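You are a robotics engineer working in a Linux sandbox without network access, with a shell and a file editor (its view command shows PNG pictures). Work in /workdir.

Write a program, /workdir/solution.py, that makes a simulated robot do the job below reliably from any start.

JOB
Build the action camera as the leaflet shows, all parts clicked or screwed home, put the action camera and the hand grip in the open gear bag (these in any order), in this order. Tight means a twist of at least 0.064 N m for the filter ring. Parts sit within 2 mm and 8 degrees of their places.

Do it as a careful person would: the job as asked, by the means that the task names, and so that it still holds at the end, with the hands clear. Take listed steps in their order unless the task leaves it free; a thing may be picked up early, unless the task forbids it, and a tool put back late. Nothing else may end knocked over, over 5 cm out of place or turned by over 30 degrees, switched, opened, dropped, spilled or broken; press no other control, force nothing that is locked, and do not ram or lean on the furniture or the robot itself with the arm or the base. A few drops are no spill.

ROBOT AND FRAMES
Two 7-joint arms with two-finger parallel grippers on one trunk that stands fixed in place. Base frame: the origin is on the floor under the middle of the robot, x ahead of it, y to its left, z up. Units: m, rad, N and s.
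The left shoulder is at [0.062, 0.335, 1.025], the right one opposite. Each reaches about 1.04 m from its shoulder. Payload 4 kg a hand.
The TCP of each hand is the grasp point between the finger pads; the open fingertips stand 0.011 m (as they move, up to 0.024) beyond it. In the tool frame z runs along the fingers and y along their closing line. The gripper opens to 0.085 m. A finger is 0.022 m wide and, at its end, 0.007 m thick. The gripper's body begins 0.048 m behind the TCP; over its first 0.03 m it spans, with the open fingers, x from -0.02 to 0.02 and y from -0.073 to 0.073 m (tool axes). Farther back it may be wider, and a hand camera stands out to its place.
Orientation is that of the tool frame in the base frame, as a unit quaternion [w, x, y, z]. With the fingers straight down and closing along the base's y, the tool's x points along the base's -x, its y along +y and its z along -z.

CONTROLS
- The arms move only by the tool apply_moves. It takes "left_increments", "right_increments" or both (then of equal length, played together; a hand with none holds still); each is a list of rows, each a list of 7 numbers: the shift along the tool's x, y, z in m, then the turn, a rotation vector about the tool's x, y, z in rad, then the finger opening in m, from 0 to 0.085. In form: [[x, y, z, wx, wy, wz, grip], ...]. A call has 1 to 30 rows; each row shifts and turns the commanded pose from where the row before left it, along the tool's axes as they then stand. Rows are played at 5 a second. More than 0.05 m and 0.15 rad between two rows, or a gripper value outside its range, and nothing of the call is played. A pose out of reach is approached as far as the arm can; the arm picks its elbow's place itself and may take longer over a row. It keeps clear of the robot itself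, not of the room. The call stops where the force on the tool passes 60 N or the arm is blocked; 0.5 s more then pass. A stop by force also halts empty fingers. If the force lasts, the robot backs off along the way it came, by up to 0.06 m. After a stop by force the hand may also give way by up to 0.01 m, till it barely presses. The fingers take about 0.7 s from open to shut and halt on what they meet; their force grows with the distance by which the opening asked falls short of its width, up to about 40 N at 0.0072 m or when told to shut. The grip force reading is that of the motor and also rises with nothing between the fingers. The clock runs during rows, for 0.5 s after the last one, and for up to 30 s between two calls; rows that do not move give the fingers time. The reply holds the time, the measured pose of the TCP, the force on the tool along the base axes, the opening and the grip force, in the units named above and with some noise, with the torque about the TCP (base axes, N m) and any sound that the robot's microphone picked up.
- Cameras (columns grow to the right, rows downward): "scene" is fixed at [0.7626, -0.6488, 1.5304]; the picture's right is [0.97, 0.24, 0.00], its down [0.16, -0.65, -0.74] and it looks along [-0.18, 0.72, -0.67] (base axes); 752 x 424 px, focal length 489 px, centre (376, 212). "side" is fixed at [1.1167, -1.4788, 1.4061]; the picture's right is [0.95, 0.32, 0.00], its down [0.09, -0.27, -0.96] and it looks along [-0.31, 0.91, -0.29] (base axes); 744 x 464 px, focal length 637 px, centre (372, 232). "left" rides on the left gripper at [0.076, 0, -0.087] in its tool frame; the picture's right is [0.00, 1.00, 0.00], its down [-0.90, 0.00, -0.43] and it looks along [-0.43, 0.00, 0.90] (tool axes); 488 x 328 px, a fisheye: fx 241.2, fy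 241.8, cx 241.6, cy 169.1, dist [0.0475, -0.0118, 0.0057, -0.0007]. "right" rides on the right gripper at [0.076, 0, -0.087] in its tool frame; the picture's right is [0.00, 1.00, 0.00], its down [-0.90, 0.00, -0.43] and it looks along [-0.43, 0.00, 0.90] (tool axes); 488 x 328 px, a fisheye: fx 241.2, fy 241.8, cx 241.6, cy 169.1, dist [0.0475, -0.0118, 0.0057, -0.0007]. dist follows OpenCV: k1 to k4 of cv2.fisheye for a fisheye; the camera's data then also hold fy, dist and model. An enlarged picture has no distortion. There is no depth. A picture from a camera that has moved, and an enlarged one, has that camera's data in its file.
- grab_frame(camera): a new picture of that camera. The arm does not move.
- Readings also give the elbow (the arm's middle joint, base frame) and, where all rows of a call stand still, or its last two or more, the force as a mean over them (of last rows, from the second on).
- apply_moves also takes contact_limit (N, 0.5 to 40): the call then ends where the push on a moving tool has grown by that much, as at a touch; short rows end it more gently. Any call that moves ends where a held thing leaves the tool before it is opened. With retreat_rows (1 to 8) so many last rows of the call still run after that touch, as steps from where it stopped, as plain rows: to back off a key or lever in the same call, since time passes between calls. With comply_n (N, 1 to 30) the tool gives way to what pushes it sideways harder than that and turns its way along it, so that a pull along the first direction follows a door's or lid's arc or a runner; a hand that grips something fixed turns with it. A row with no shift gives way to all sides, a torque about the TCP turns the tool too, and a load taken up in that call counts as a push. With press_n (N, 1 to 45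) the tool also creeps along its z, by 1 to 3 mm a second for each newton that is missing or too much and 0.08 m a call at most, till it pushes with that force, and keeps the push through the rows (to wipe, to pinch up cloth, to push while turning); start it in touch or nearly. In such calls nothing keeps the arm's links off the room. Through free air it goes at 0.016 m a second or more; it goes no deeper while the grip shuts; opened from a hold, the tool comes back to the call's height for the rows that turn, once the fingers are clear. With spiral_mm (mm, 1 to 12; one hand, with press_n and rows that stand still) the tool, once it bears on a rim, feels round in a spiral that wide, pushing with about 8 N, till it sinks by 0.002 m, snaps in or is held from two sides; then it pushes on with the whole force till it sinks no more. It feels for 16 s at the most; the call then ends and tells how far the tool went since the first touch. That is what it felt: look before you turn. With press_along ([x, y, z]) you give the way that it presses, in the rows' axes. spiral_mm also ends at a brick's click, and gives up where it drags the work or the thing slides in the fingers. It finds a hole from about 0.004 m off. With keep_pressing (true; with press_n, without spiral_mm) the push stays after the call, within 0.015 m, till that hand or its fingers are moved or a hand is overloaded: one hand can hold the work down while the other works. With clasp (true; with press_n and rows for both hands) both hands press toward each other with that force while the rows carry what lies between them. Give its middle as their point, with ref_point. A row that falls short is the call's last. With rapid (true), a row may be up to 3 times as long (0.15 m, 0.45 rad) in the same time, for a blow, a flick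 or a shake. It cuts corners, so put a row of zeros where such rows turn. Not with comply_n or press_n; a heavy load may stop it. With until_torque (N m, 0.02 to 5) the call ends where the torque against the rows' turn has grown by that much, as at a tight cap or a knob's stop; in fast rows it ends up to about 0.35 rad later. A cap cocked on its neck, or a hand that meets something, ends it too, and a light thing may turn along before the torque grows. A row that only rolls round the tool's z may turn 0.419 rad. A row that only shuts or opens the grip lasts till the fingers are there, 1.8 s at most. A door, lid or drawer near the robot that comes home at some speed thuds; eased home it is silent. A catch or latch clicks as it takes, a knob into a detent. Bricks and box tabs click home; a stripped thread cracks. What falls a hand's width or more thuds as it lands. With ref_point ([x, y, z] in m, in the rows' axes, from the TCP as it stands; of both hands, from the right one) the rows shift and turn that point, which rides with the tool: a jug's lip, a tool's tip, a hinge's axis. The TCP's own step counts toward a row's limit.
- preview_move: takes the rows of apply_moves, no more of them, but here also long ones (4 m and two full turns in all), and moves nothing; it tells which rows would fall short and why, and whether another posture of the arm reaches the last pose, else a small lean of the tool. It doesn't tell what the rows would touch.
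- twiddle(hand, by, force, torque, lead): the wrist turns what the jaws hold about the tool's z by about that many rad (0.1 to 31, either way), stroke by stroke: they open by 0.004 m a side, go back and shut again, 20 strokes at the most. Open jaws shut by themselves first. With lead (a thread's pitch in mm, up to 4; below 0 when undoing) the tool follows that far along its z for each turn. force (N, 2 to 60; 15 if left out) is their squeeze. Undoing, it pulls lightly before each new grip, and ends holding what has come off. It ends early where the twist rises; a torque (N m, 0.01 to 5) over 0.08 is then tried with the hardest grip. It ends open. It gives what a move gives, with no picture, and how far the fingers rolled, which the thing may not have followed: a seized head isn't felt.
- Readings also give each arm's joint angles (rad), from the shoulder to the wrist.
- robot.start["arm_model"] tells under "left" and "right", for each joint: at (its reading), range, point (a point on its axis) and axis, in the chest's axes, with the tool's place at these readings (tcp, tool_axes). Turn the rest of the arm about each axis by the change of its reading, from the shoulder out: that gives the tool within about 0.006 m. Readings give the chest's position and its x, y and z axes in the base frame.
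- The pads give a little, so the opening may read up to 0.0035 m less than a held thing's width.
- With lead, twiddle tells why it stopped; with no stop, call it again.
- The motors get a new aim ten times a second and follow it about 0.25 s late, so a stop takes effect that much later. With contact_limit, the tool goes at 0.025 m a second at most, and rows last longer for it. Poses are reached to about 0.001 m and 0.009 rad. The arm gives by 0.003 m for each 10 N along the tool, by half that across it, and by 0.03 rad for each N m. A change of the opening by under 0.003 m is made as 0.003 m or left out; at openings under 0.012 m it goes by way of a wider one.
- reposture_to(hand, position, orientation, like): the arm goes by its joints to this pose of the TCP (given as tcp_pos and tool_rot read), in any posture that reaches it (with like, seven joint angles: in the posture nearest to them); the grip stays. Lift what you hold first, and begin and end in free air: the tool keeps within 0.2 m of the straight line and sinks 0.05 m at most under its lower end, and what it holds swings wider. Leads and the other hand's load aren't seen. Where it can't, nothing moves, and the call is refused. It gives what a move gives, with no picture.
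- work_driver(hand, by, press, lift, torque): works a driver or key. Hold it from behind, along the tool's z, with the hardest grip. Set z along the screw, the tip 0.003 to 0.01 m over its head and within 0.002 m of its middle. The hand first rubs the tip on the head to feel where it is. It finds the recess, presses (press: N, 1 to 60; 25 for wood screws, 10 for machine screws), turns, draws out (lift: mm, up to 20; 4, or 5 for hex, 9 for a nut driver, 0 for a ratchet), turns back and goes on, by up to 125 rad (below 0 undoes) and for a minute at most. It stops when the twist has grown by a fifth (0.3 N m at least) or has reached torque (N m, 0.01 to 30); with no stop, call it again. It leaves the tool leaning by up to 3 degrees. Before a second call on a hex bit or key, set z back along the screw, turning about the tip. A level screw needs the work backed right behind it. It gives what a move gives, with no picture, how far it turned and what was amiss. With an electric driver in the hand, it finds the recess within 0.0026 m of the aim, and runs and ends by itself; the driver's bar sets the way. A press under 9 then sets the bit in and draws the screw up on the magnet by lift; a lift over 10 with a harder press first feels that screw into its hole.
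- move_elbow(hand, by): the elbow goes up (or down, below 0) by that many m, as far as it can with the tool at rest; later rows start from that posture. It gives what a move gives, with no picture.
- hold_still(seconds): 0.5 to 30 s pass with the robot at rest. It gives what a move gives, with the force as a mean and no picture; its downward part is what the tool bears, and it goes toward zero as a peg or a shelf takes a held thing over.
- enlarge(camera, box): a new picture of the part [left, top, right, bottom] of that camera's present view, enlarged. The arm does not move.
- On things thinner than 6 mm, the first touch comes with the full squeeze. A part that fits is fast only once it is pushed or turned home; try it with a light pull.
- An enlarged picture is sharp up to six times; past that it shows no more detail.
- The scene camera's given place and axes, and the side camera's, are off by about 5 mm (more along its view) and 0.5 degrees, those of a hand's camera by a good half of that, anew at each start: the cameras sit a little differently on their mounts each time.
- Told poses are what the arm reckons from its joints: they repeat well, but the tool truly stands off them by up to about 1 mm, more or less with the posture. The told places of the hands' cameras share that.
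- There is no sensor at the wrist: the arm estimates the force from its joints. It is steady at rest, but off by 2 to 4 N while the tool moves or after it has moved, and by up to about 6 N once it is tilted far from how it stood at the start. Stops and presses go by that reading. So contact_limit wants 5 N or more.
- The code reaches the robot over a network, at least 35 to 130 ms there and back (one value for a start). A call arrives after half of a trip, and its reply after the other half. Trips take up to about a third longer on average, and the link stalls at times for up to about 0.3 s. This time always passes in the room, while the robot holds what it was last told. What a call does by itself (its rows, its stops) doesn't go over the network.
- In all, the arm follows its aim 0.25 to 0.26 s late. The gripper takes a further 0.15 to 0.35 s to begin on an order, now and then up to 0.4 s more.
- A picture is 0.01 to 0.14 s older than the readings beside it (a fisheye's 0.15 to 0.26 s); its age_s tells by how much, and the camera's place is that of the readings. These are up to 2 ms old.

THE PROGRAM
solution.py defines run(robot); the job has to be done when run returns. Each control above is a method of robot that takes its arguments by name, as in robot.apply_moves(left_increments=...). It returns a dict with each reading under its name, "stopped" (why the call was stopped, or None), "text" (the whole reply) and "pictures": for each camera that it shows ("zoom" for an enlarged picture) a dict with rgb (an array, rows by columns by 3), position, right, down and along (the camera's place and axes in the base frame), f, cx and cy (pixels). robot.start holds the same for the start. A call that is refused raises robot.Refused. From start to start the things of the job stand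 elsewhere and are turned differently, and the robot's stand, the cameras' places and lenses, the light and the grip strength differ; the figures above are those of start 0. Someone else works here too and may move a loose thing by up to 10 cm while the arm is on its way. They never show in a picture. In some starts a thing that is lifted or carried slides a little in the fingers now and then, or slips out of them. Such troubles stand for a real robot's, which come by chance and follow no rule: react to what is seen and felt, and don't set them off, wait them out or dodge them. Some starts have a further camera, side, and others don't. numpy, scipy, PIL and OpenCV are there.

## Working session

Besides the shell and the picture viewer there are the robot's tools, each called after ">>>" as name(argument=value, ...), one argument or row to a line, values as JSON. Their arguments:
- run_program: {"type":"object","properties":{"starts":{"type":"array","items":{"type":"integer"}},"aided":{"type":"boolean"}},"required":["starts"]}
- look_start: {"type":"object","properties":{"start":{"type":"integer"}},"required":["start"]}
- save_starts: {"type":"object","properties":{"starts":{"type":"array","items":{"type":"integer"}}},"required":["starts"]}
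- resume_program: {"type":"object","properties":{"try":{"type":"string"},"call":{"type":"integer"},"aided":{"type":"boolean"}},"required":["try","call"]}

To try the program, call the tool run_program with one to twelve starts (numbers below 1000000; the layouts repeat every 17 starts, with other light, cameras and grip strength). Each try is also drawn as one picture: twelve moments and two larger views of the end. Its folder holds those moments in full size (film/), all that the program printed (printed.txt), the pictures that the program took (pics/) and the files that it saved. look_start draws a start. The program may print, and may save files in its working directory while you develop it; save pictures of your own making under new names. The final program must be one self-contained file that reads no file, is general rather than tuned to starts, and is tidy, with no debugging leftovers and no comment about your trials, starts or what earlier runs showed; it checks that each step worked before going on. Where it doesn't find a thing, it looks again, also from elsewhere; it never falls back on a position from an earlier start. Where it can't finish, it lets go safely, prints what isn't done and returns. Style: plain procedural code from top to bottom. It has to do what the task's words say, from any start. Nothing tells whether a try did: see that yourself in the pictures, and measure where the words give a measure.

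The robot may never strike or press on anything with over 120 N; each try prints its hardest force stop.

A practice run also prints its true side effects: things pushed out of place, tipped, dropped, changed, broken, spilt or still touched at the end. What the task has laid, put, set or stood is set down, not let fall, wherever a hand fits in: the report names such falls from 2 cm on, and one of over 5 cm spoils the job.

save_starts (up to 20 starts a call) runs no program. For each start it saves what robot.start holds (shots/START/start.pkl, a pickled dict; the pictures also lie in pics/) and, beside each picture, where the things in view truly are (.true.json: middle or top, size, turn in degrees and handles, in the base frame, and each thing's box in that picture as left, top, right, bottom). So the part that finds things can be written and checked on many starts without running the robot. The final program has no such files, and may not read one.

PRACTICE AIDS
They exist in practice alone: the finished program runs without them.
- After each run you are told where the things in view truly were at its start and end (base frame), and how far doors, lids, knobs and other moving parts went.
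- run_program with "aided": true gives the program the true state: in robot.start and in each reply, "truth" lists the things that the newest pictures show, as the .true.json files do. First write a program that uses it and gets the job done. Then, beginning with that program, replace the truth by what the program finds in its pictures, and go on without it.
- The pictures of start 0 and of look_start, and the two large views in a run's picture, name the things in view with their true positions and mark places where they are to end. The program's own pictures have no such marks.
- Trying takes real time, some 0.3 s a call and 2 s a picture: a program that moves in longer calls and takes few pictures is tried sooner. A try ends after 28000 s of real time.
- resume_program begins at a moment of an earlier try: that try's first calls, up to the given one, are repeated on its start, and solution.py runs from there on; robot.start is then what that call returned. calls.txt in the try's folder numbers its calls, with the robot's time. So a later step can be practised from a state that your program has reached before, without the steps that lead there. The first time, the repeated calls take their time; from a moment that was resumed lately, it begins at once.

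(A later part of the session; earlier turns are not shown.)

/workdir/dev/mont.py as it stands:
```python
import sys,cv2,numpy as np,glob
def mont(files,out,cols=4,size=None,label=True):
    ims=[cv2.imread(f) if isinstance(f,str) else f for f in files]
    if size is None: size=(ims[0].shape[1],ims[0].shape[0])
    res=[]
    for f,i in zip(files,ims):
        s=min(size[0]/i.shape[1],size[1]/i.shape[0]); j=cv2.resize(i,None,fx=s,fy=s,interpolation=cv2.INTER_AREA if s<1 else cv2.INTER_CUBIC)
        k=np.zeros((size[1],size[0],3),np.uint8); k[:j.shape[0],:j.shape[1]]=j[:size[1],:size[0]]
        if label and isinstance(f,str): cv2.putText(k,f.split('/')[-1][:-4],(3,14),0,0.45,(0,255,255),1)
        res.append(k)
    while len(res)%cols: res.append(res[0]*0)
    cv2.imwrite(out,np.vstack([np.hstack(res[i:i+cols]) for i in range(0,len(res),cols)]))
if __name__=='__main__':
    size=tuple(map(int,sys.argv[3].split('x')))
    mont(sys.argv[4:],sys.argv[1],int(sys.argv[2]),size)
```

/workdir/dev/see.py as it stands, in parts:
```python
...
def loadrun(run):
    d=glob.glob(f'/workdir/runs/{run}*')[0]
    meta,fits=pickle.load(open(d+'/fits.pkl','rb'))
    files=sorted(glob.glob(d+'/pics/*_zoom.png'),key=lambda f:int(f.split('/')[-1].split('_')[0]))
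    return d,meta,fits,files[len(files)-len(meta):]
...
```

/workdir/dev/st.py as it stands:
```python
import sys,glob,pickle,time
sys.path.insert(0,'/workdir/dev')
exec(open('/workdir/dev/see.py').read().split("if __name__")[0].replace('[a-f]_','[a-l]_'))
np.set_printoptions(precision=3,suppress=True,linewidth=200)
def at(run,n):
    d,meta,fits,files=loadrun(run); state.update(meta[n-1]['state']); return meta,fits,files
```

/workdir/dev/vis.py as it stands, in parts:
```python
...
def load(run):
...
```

```bash
cd /workdir; for s in 83; do echo == $s; cut -c1-210 runs/024_start$s/log.txt | grep -v "settle\|find_\|survey\|calibrate" | sed -n 12,75p; done
```

```text
== 83
[56] 116s    guard STOP <486.3,-31.7,777.0 y30.1 t1.3> F [-0.3, 0.4, 1.4] Tz -0.04 w 0.048 
[60] 120s    measure body pic17 = True <486.0,-31.5,748.9 y30.1 t0.1> d=[ 0.21  0.51 -1.68] [0.88] 0.2s
[62] 123s  locate memory card =  <577.2,-16.3,749.1 y134.8 t0.1> true [0.576, -0.018, 0.761] -45.0 0 [0.79] 0.5s
[62] 123s  > pick memory card right 0.002 <0.0,0.0,37.4 y-90.0 t0.0>
[64] 126s   measure memory card pic19 = True <577.3,-16.7,749.7 y134.6 t0.0> d=[ 0.1  -0.33  0.65] [0.74] 0.3s
[66] 129s   guard <577.6,-17.2,790.2 y44.7 t0.2> F [-0.3, 0.6, 1.9] Tz -0.01 w 0.0136 
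[69] 132s  > insert memory card <29.0,0.0,4.0 y180.0 t0.0>
[70] 135s   INJECT memory card 9 16 <545.3,-46.2,773.6 y-170.6 t0.3>
[72] 139s   MISHAP the memory card slipped out of the fingers
[72] 139s  MISHAP the memory card slipped out of the fingers
[72] 139s > recover
[83] 160s > fit memory card
[85] 179s  locate body =  <486.1,-33.1,749.2 y30.2 t0.0> true [0.485, -0.033, 0.756] 30.0 0 [0.86] 0.6s
[92] 196s  locate memory card =  <543.7,-52.6,748.3 y20.1 t66.1> true [0.553, -0.048, 0.754] 22.0 67 [0.32, 0.86, 0.94, 0.8] 3.5s
[92] 196s  > put_aside memory card [memory card]
[99] 217s   locate memory card =  <543.9,-52.6,747.9 y19.9 t66.3> true [0.553, -0.048, 0.754] 22.0 67 [0.35, 0.86, 0.94, 0.79] 3.3s
[99] 217s   > pick memory card right 0.032 <-24.4,0.0,27.6 y-0.0 t45.8>
[104] 236s    measure memory card pic31 = True <543.9,-50.6,749.8 y21.8 t66.4> d=[-0.04  1.94  1.9 ] [0.91] 0.2s
[106] 239s    guard <558.3,-44.6,786.4 y21.5 t20.4> F [-0.4, 1.2, 2.0] Tz 0.17 w 0.0432 
[109] 242s    guard <558.1,-44.7,775.7 y21.5 t20.4> F [0.4, 0.6, 0.6] Tz 0.05 w 0.0384 
[111] 245s   > set_down <577.3,-16.7,752.7 y-45.4 t0.0>
[112] 249s    > put_back <0.0,-0.0,3.0 y180.0 t0.0>
[113] 249s     measure_grip pic32 = True d=[-0.59 -0.   -0.15] r=[ 0.21 -0.64 -0.35] [0.81, 0.88] 0.3s
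[113] 249s     measure holder pic32 = True <576.9,-17.5,750.3 y135.0 t0.1> d=[-0.37 -0.85  0.61] [0.81] 0.2s
[116] 253s     guard STOP <564.6,-4.8,782.0 y-45.3 t46.3> F [-0.3, 2.8, -0.5] Tz -0.08 w 0.032 in body [ 86.34 -31.74   8.06]
[118] 254s     measure_grip pic33 = True d=[-0.05  0.01 -0.04] r=[ 0.05 -0.18 -0.1 ] [0.81, 0.96] 0.2s
[118] 254s     measure holder pic33 = True <579.2,-15.2,749.5 y134.9 t0.1> d=[ 2.3   2.27 -0.81] [0.77] 0.2s
[120] 256s     guard STOP <567.1,-3.0,783.0 y-46.1 t46.9> F [0.6, 1.6, 0.7] Tz -0.12 w 0.032 in body [ 89.44 -31.63   9.23]
[122] 257s     measure_grip pic34 = True d=[-0.01  0.01  0.02] r=[ 0.03 -0.03 -0.06] [0.79, 0.95] 0.3s
[122] 257s     measure holder pic34 = True <577.4,-17.0,749.6 y134.8 t0.1> d=[-1.78 -1.74  0.11] [0.76] 0.3s
[124] 260s     guard STOP <564.3,-4.1,782.4 y-46.1 t46.9> F [0.9, 1.4, 1.2] Tz -0.15 w 0.032 in body [ 86.46 -31.18   8.61]
[126] 261s     measure_grip pic35 = True d=[-0.04  0.01  0.01] r=[ 0.02 -0.07 -0.04] [0.84, 0.98] 0.2s
[126] 261s     measure holder pic35 = True <580.4,-14.2,748.9 y134.8 t0.0> d=[ 3.01  2.8  -0.78] [0.85] 0.2s
[128] 264s     guard STOP <569.3,-2.0,782.6 y-46.1 t46.9> F [0.9, 1.7, 0.7] Tz -0.14 w 0.032 in body [ 91.83 -31.86   8.77]
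[130] 264s     measure_grip pic36 = True d=[ 0.09  0.01 -0.  ] r=[ 0.    0.18 -0.  ] [0.84, 0.95] 0.2s
[130] 264s     measure holder pic36 = True <576.1,-16.2,748.2 y134.7 t0.0> d=[-4.38 -2.04 -0.62] [0.61] 0.2s
[132] 267s     guard STOP <562.2,-1.8,783.1 y-45.8 t46.3> F [1.0, 1.2, 0.7] Tz -0.19 w 0.032 in body [ 85.64 -27.96   9.17]
[134] 268s     measure_grip pic37 = True d=[ 0.01  0.01 -0.06] r=[ 0.   -0.02 -0.  ] [0.86, 0.99] 0.2s
[134] 268s     measure holder pic37 = True <575.6,-19.7,747.9 y135.0 t0.0> d=[-0.44 -3.43 -0.32] [0.87] 0.2s
[137] 271s     guard STOP <565.4,-9.8,782.9 y-45.5 t46.8> F [0.3, 0.4, 0.6] Tz -0.06 w 0.032 in body [ 84.68 -36.59   9.15]
[139] 272s     measure_grip pic38 = True d=[ 0.02 -0.01 -0.  ] r=[ 0.    0.02 -0.01] [0.84, 1.0] 0.2s
[139] 272s     measure holder pic38 = True <577.6,-17.2,747.8 y134.8 t0.0> d=[ 1.97  2.43 -0.11] [0.67] 0.2s
[141] 274s     guard STOP <562.9,-1.9,782.6 y-46.2 t46.7> F [0.1, 1.6, 1.3] Tz -0.14 w 0.032 in body [ 86.35 -28.53   8.86]
[143] 275s     measure_grip pic39 = True d=[-0.01  0.   -0.02] r=[-0.01 -0.04  0.01] [0.88, 0.99] 0.2s
[143] 275s     measure holder pic39 = True <575.7,-19.1,748.1 y135.1 t0.0> d=[-1.95 -1.85  0.23] [0.87] 0.2s
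[146] 278s     guard STOP <566.0,-9.0,782.8 y-45.7 t46.7> F [-0.2, 1.0, 1.5] Tz 0.02 w 0.032 in body [ 85.63 -36.15   9.06]
[147] 279s     MISHAP the memory card doesn't go into its holder
[147] 279s    MISHAP the memory card doesn't go into its holder
[147] 279s   MISHAP the memory card doesn't go into its holder
[147] 279s  MISHAP the memory card doesn't go into its holder
[147] 279s > recover
[149] 280s  measure_grip pic40 = True d=[0.01 0.01 0.  ] r=[ 0.01 -0.01 -0.02] [0.88, 0.96] 0.2s
[149] 280s  > set_down <575.7,-19.1,751.1 y-44.9 t0.0>
[150] 282s   > put_back <-0.0,0.0,3.0 y180.0 t0.0>
[151] 282s    measure_grip pic41 = True d=[ 0.05 -0.03  0.01] r=[-0.    0.13  0.01] [0.8, 0.99] 0.2s
[151] 282s    measure holder pic41 = True <574.5,-19.8,749.9 y134.9 t0.1> d=[-1.12 -0.75  1.89] [0.76] 0.2s
[153] 285s    guard STOP <562.5,-7.3,782.7 y-46.0 t46.8> F [1.2, 0.7, 1.2] Tz -0.19 w 0.032 in body [ 83.37 -33.06   9.03]
[155] 286s    measure_grip pic42 = True d=[-0.08  0.02 -0.03] r=[ 0.01 -0.21 -0.01] [0.81, 0.96] 0.2s
[155] 286s    measure holder pic42 = True <574.7,-19.6,750.2 y134.8 t0.0> d=[0.18 0.28 0.3 ] [0.81] 0.2s
[158] 290s    guard STOP <562.5,-7.0,782.8 y-45.8 t46.4> F [1.1, 0.5, 1.3] Tz -0.14 w 0.032 in body [ 83.36 -32.55   8.95]
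[160] 291s    measure_grip pic43 = True d=[-0.01 -0.01  0.02] r=[ 0. -0. -0.] [0.82, 0.95] 0.2s
[160] 291s    measure holder pic43 = True <577.0,-17.1,750.3 y134.9 t0.0> d=[2.26 2.45 0.05] [0.8] 0.2s
[162] 294s    guard STOP <564.0,-4.0,782.2 y-46.0 t46.6> F [0.9, 0.6, 1.4] Tz -0.03 w 0.032 in body [ 86.22 -30.8    8.4 ]
[164] 294s    measure_grip pic44 = True d=[ 0.03  0.01 -0.01] r=[-0.01  0.05  0.01] [0.83, 0.96] 0.2s
```

```bash
cd /workdir; for s in 84 85 86 87 88 89 90 91 92 93 94; do echo "== $s"; grep -A40 "> put_back" runs/024_start$s/log.txt | grep "put_back\|measure holder\|guard.*w 0.032" | awk '/put_back/{printf "\n PB"} /measure holder/{match($0,/d=\[[^]]*\]/); printf " %s", substr($0,RSTART+2,RLENGTH-2)} /guard/{match($0,/ -?[0-9.]+ *\]$/); printf " z%s|", substr($0,RSTART,RLENGTH-1)}' | tr -s ' ' | cut -c1-260; echo; done; python3 dev/see.py 024_start83 4 420 32 33 34 35 36 37 38 39
```

```text
== 84

 PB [0. 0. 0.] [0.04 0.69 0.55]

== 85

 PB [-0.25 0.75 -0.61] [0.02 0.55 0.32] [ 0.66 -0.17 0.18] [ 0.26 -1.04 -0.32] [-0.33 0.04 0.09] [ 0.09 -0.76 0.53] [-0.53 1.58 0.33] [-0.02 -0.76 0.88]
 PB [0. 0. 0.] [-0.1 0.4 -1.1] [ 0.57 -0.37 0.15] [-0.08 0.86 -1.12] [0.1 0.16 0.98] [-0.95 -0.82 1.11] [ 0.73 0.16 -0.97] [-0.19 -0.46 -0.07]
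 PB [0. 0. 0.] [0. 0. 0.] [ 0.19 0.61 -0.97] [0. 0. 0.] [0. 0. 0.] [0. 0. 0.] [-0.26 -0.16 1.44] [0. 0. 0.]
 PB [0. 0. 0.] [0. 0. 0.] [-0.6 -0.33 -0.31] [ 0.97 0.28 -0.66] [-0.24 0.29 -0.42] [ 0.34 -0.79 1.1 ] [-0.42 0.14 -0.21] [ 0.07 -0.02 -0.75]
 PB [-0.35 0.2 1.63]

== 86

 PB [-1.97 -1.49 1.02] [-2.23 -2.94 -0.35]
 PB [ 4.11 4.11 -0.5 ]

== 87

 PB [1.66 0.15 1.02] [-2.15 0.95 -0.28]

== 88

 PB [-0.52 0.18 0.69]
 PB [-1.18 -2.34 -0.5 ] [ 0.05 0.18 -0.18] [ 1.53 0.99 -0.46] [-1.64 -1.15 0.7 ] [ 1.3 2.26 -0.47] [-0.51 -1.24 0.12] [-0. -0.36 0.22] [ 0.13 0.09 -0.25]
 PB [-0.85 -1.01 0.11] [1.14 1.97 0.32]

== 89

== 90

 PB [ 0.67 -0.98 0.31] [-0.63 0.14 -0.71] [0.1 0.31 0.78] [-0.08 -0.26 -0.48] [ 0.22 -0.5 0.3 ] [-0.28 0.73 -0.37]
 PB [0.28 0.05 0.28] [-0.12 1.16 0.01]

== 91

 PB [0. 0. 0.]
 PB [-0.74 -0.6 -1.8 ]

== 92

== 93

== 94

 PB [-0.11 -0.8 1.58] z 8.29| [ 1.31 1.14 -0.03] z 9.27| [-1.98 -2.13 -0.1 ] z 3.98|
```

View /tmp/v.png

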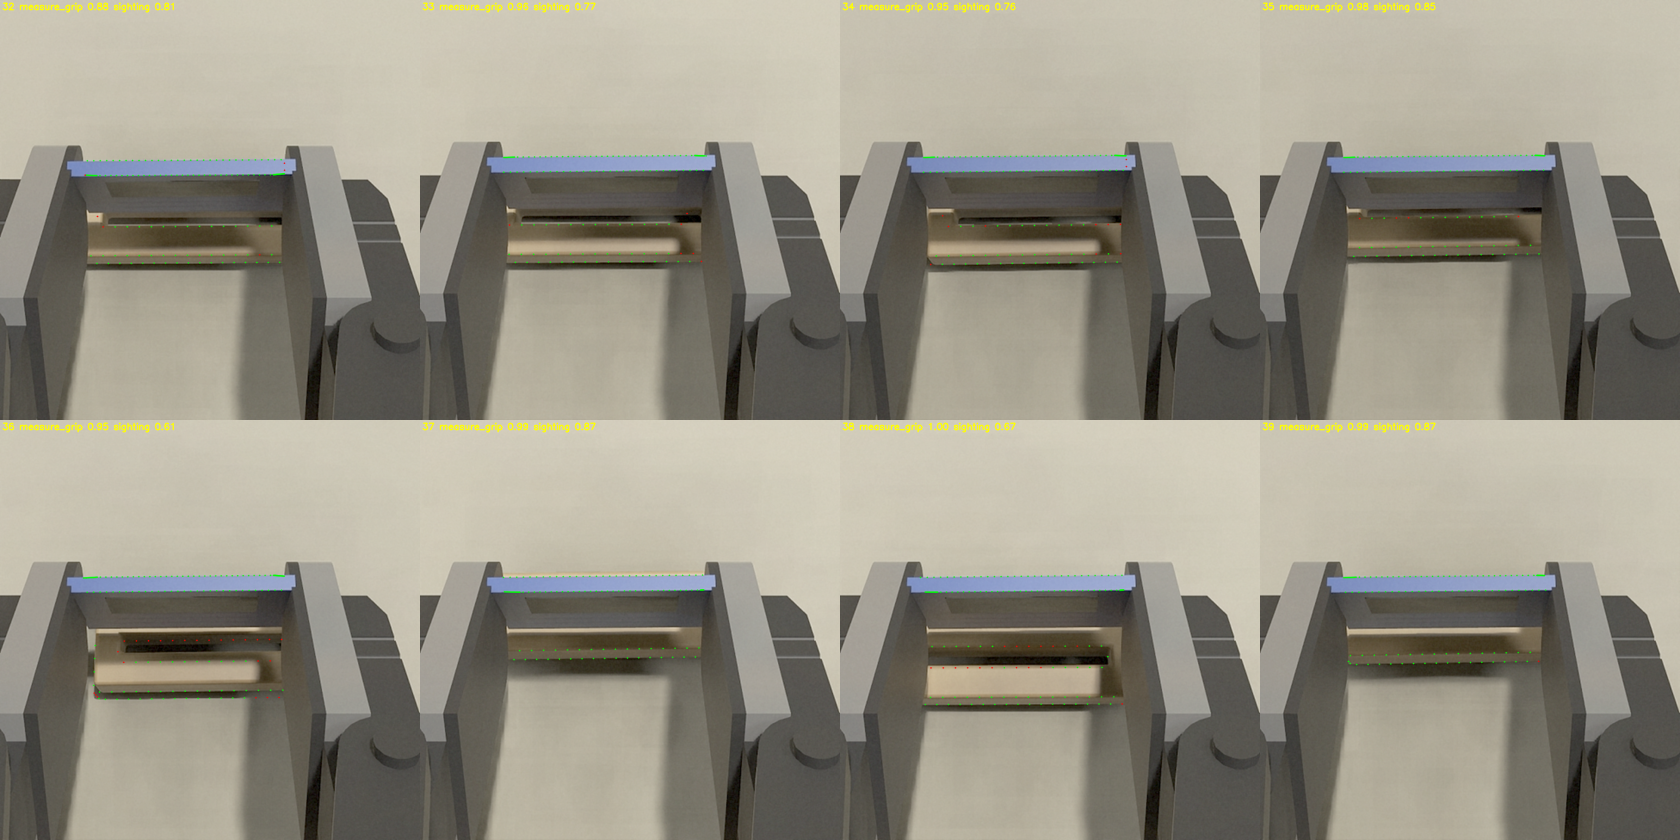

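```bash
cd /workdir; for s in 85 86 88 90 94 84 87 91; do echo == $s $(grep -A1 "> put_back" runs/024_start$s/log.txt | grep -o "pic[0-9]* = [A-Za-z]* d=.*" | cut -c1-90 | tr '\n' ';'); done; grep -A14 -m1 "> put_back" runs/024_start85/log.txt | cut -c1-200; grep -B14 -m1 "> put_back" runs/024_start85/log.txt | cut -c1-200
```

```text
== 85 pic48 = True d=[-0. -0.01 0.05] r=[-0.09 -0.12 -0.06] [0.76, 0.58] 0.2s;pic57 = True d=[-0.01 0.02 0.01] r=[-0.03 -0.01 -0.02] [0.92, 0.93] 0.2s;pic66 = True d=[0.01 0.01 0.01] r=[-0.01 -0.01 -0.01] [0.95, 0.98] 0.2s;pic75 = True d=[-0.01 0.01 0.01] r=[-0.02 -0.01 -0.01] [0.96, 0.98] 0.3s;pic84 = True d=[0. 0.02 0.01] r=[-0.02 -0.01 -0.01] [0.97, 0.98] 0.2s;
== 86 pic32 = True d=[-0.27 0.03 -0.11] r=[ 0.06 0.1 -0.11] [0.75, 0.9] 0.2s;pic68 = True d=[ 0.17 0.08 -0.07] r=[ 0.04 0.03 -0.04] [0.86, 0.93] 0.2s;
== 88 pic33 = True d=[ 0.04 0.14 -0.02] r=[0.03 0.02 0.04] [0.57, 0.52] 0.3s;pic46 = True d=[0.03 0.03 0.02] r=[-0.04 -0.01 -0.02] [0.91, 0.46] 0.3s;pic55 = True d=[-0.27 -0.01 0.08] r=[ 0.02 0.53 -0.02] [0.89, 0.5] 0.2s;
== 90 pic58 = True d=[-3.18 0.66 3.74] r=[ 0.02 12.24 -0.01] [0.38, 0.72] 0.2s;pic80 = True d=[-0.88 -0.18 0.33] r=[ 0.13 0.14 -0.16] [0.81, 0.74] 0.3s;
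== 94 pic42 = True d=[-0.3 -0.02 0.05] r=[-0.05 0.32 0.15] [0.42, 0.36] 0.2s;
== 84 pic41 = True d=[3.35 0. 7.55] r=[-0.01 18.97 -0.01] [0.7, 0.97] 0.2s;
== 87 pic89 = True d=[-0.05 -0.07 0.02] r=[0.04 0. 0.01] [0.84, 0.46] 0.3s;
== 91 pic74 = True d=[ 0.07 -0.02 -0.21] r=[-0.01 -0.17 0. ] [0.87, 0.66] 0.2s;pic154 = True d=[ 0.97 -0.01 3.59] r=[-0. 6.52 0.01] [0.75, 0.92] 0.2s;
[161] 338s    > put_back <-0.0,-0.0,3.0 y180.0 t0.0>
[162] 338s     measure_grip pic48 = True d=[-0.   -0.01  0.05] r=[-0.09 -0.12 -0.06] [0.76, 0.58] 0.2s
[162] 338s     measure holder pic48 = True <541.1,89.2,748.0 y133.5 t0.0> d=[-0.25  0.75 -0.61] [0.64] 0.2s
[168] 343s     settle [ 0.73 -0.03 -0.92] [-0.14  0.13 -0.4 ] calls 6
[169] 345s     guard STOP <531.7,80.1,797.4 y43.8 t34.6> F [2.1, -2.0, 2.0] Tz 0.44 w 0.0021 in body [  -6.17 -108.56   11.34]
[171] 345s     measure_grip pic49 = True d=[-0.04  0.04  0.04] r=[-0.1  -0.07 -0.05] [0.74, 0.71] 0.2s
[171] 345s     measure holder pic49 = True <541.2,89.8,748.3 y134.5 t0.0> d=[0.02 0.55 0.32] [0.65] 0.2s
[176] 350s     settle [ 0.23  0.43 -0.71] [0.04 0.39 0.1 ] calls 5
[177] 352s     guard STOP <531.9,80.0,797.2 y44.6 t34.7> F [1.6, -1.7, 1.6] Tz 0.12 w 0.0021 in body [  -6.26 -108.75   11.11]
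[179] 352s     measure_grip pic50 = True d=[-0.01  0.09  0.04] r=[-0.1  -0.06 -0.06] [0.87, 0.86] 0.2s
[179] 352s     measure holder pic50 = True <541.8,89.6,748.5 y134.8 t0.0> d=[ 0.66 -0.17  0.18] [0.6] 0.2s
[185] 358s     settle [ 0.33 -0.2  -0.76] [-0.04 -0.15 -0.03] calls 6
[186] 360s     guard STOP <531.3,80.9,797.4 y44.4 t34.5> F [1.0, -1.8, 2.0] Tz 0.16 w 0.0021 in body [  -6.08 -109.76   11.22]
[188] 360s     measure_grip pic51 = True d=[-0.02  0.01 -0.01] r=[-0.02  0.01 -0.04] [0.86, 0.89] 0.2s
[188] 360s     measure holder pic51 = True <542.1,88.6,748.1 y136.4 t0.0> d=[ 0.26 -1.04 -0.32] [0.46] 0.2s
[128] 261s   > set_down <544.0,27.6,765.0 y150.0 t90.0>
[130] 265s    measure_grip pic39 = True d=[ 0.18 -0.03  0.04] r=[ 0.    0.21 -0.01] [0.88, 0.79] 0.2s
[131] 266s    settle [-0.15 -0.3   0.54] [ 0.06  0.11 -0.01] calls 1
[132] 267s    guard <552.6,42.4,785.6 y60.0 t0.1> F [2.1, 0.8, 0.6] Tz 0.15 w 0.0021 in body [ 21.83 -54.3   15.48]
[133] 268s    guard STOP <552.2,42.1,783.7 y60.0 t0.1> F [2.0, -0.2, 1.9] Tz 0.13 w 0.0021 in body [ 22.36 -54.2   13.63]
[136] 271s    measure memory card pic40 = True <543.6,28.4,764.5 y150.1 t90.0> d=[-0.25  0.63  0.98] [0.87] 0.2s
[143] 288s  locate memory card =  <544.4,29.6,764.3 y-29.9 t90.0> true [0.551, 0.039, 0.765] 150.0 90 [0.83, 0.83, 0.76, 0.85] 3.1s
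[143] 288s  > put_aside memory card [memory card]
[150] 309s   locate memory card =  <544.4,29.3,764.5 y-29.9 t90.0> true [0.551, 0.039, 0.765] 150.0 90 [0.84, 0.85, 0.76, 0.88] 3.0s
[150] 309s   > pick memory card left 0.002 <-0.0,-13.1,36.1 y90.0 t34.4>
[155] 327s    measure memory card pic47 = True <547.0,31.0,765.5 y-29.8 t90.0> d=[2.59 1.68 0.99] [0.9] 0.2s
[157] 330s    guard <565.0,62.2,781.5 y60.1 t55.8> F [-0.3, 0.4, 0.5] Tz 0.43 w 0.0129 
[158] 331s    settle [ 0.25 -0.13  0.11] [ 0.01 -0.22  0.03] calls 1
[160] 333s   > set_down <541.4,88.5,751.6 y-45.0 t0.0>
[161] 338s    > put_back <-0.0,-0.0,3.0 y180.0 t0.0>
```

```bash
cd /workdir; python3 dev/see.py 024_start85 4 400 47 48 50 84; cp /tmp/v.png /tmp/v1.png; python3 dev/see.py 024_start88 4 400 46 47 49 56; cp /tmp/v.png /tmp/v2.png;  python3 dev/see.py 024_start90 4 400 57 58 60 63; cp /tmp/v.png /tmp/v3.png; python3 dev/see.py 024_start84 4 400 40 41 42 43; python3 -c "
import cv2,numpy as np
cv2.imwrite('/tmp/v.png',np.vstack([cv2.imread(f'/tmp/{n}.png') for n in ('v1','v2','v3','v')]))"
```

```text
(no output)
```

View /tmp/v.png

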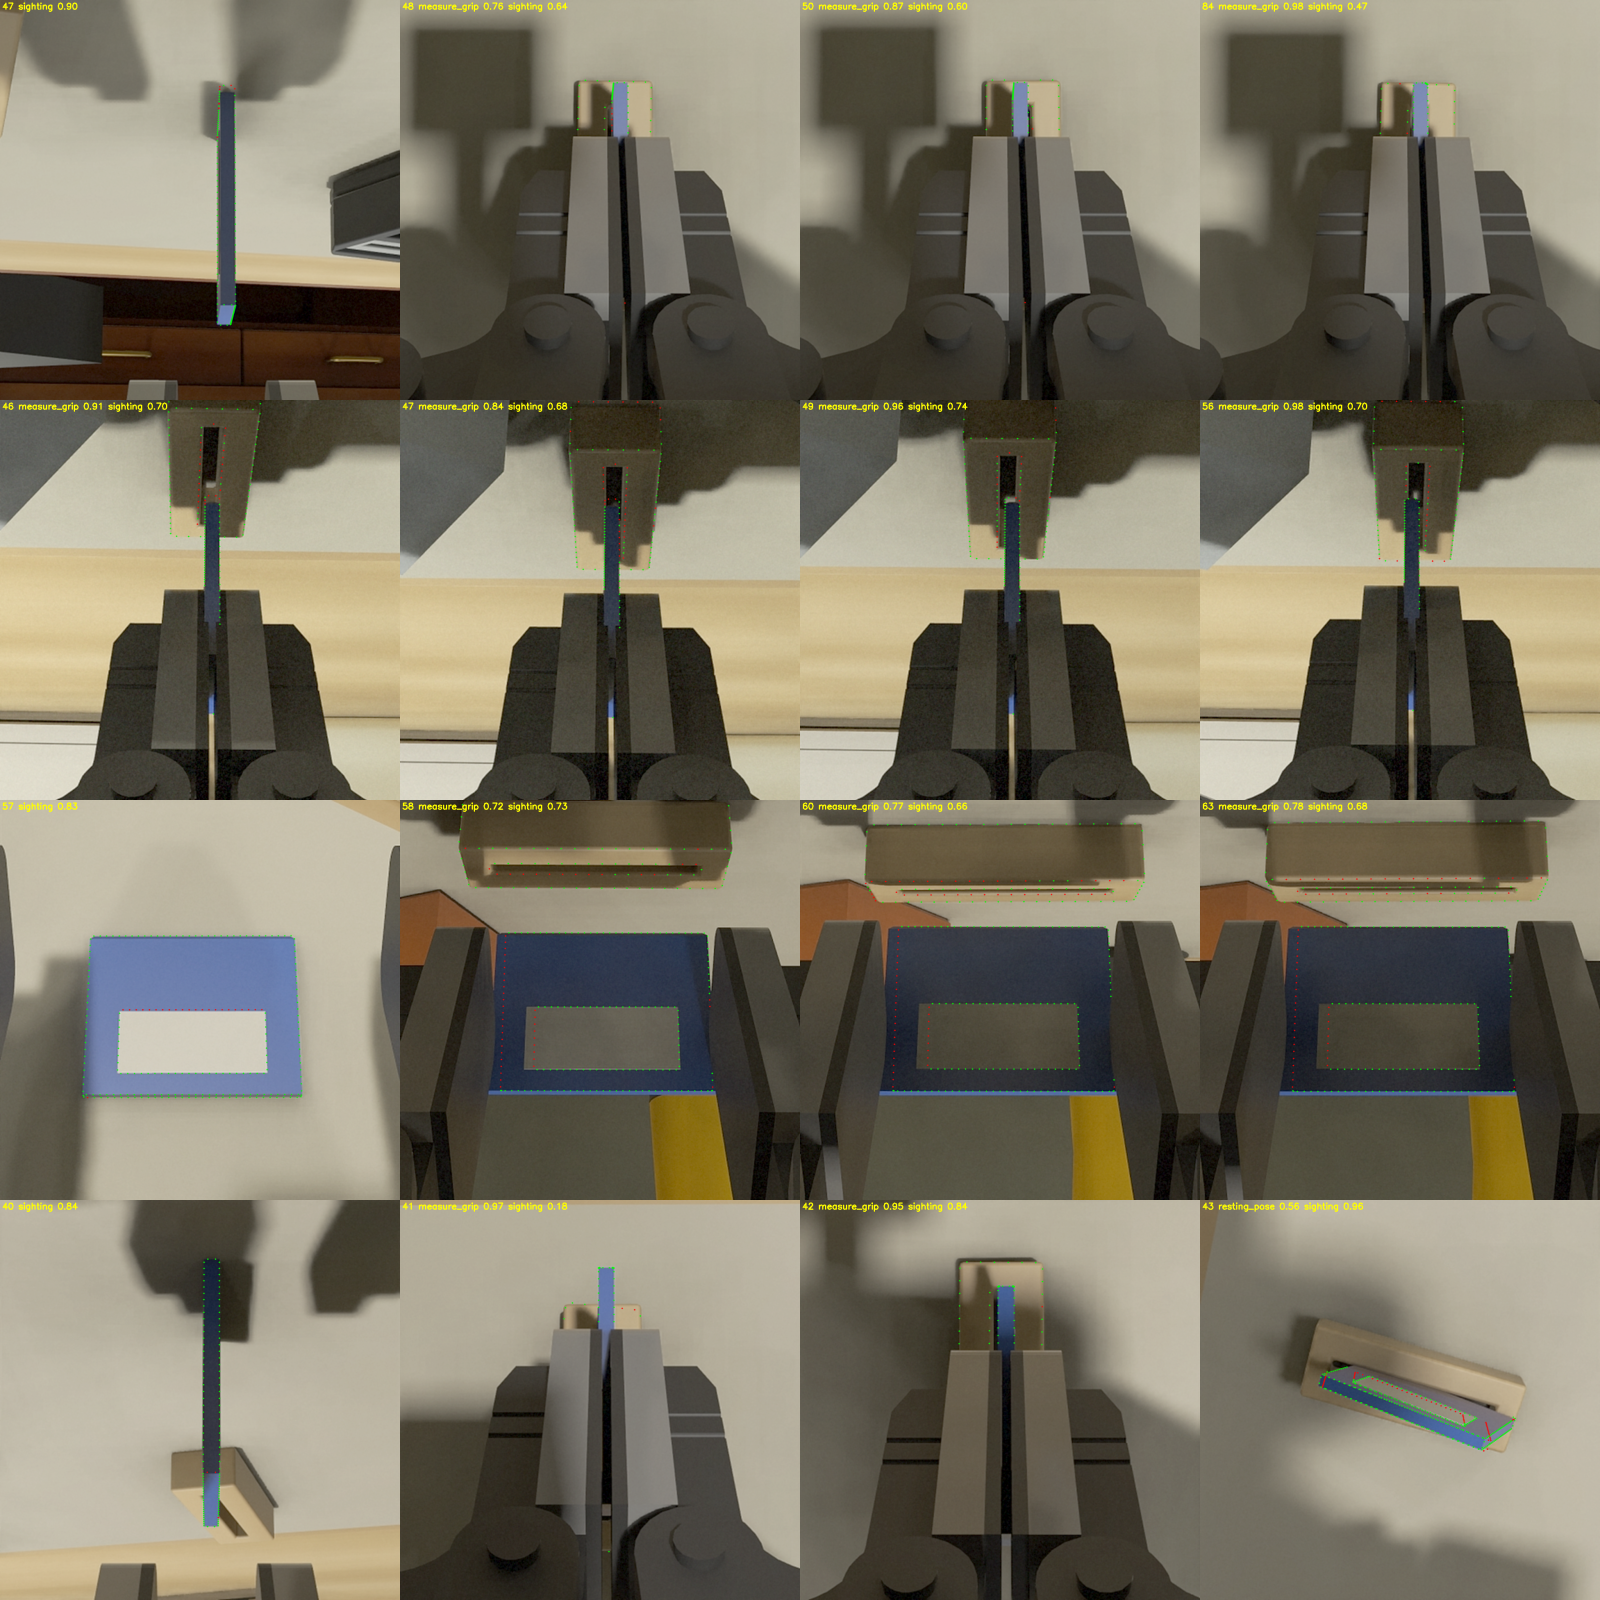

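```bash
cd /workdir/dev; cat > grip0.py <<'EOF'
# collects held-thing pictures with truth
exec(open('/workdir/dev/st.py').read())
TRUE = {'body': 'action camera', 'battery': 'camera battery'}
out=[]
for d in sorted(glob.glob('/workdir/runs/02[034]_*')+glob.glob('/workdir/runs/019_*')):
    try: d,meta,fits,files=loadrun(d.split('/')[-1])
    except Exception as e: continue
    ns=sorted({f['n'] for f in fits if f['by']=='measure_grip'}); last=-9
    for n in ns:
        m=meta[n-1]; st=m['state']; name=st['held']; t=m['truth'].get(TRUE.get(name,name))
        first=n>last+1; last=n
        if not t or not first: continue
        out.append(dict(run=d.split('/')[-1],n=n,file=files[n-1],meta={k:v for k,v in m.items() if k not in('state','truth')},name=name,t=t,grip=st['grip'],shape=st['shapes'][name],mount=st['mount'],width=st['width'],fitted=len(st['fitted'])))
pickle.dump(out,open('/tmp/grips.pkl','wb')); print(len(out))
import collections; print(collections.Counter((o['name'],round(o['width']*1e3)) for o in out))
EOF
python3 grip0.py; python3 - <<'EOF'
import pickle
o=pickle.load(open('/tmp/grips.pkl','rb')); print(o[0]['t'])
EOF
```

```text
269
Counter({('body', 48): 47, ('memory card', 2): 42, ('memory card', 32): 35, ('battery', 40): 23, ('hand grip', 34): 21, ('lens module', 41): 18, ('filter ring', 29): 18, ('front cover', 48): 15, ('body', 74): 15, ('lens cap', 35): 13, ('shutter cap', 14): 13, ('front cover', 74): 5, ('memory card', 24): 4})
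{'name': 'action camera', 'centre': [0.52, -0.052, 0.773], 'size': [0.074, 0.048, 0.014], 'yaw': -30.0, 'tilt': 0, 'foot_top_z': [0.765, 0.78]}
```

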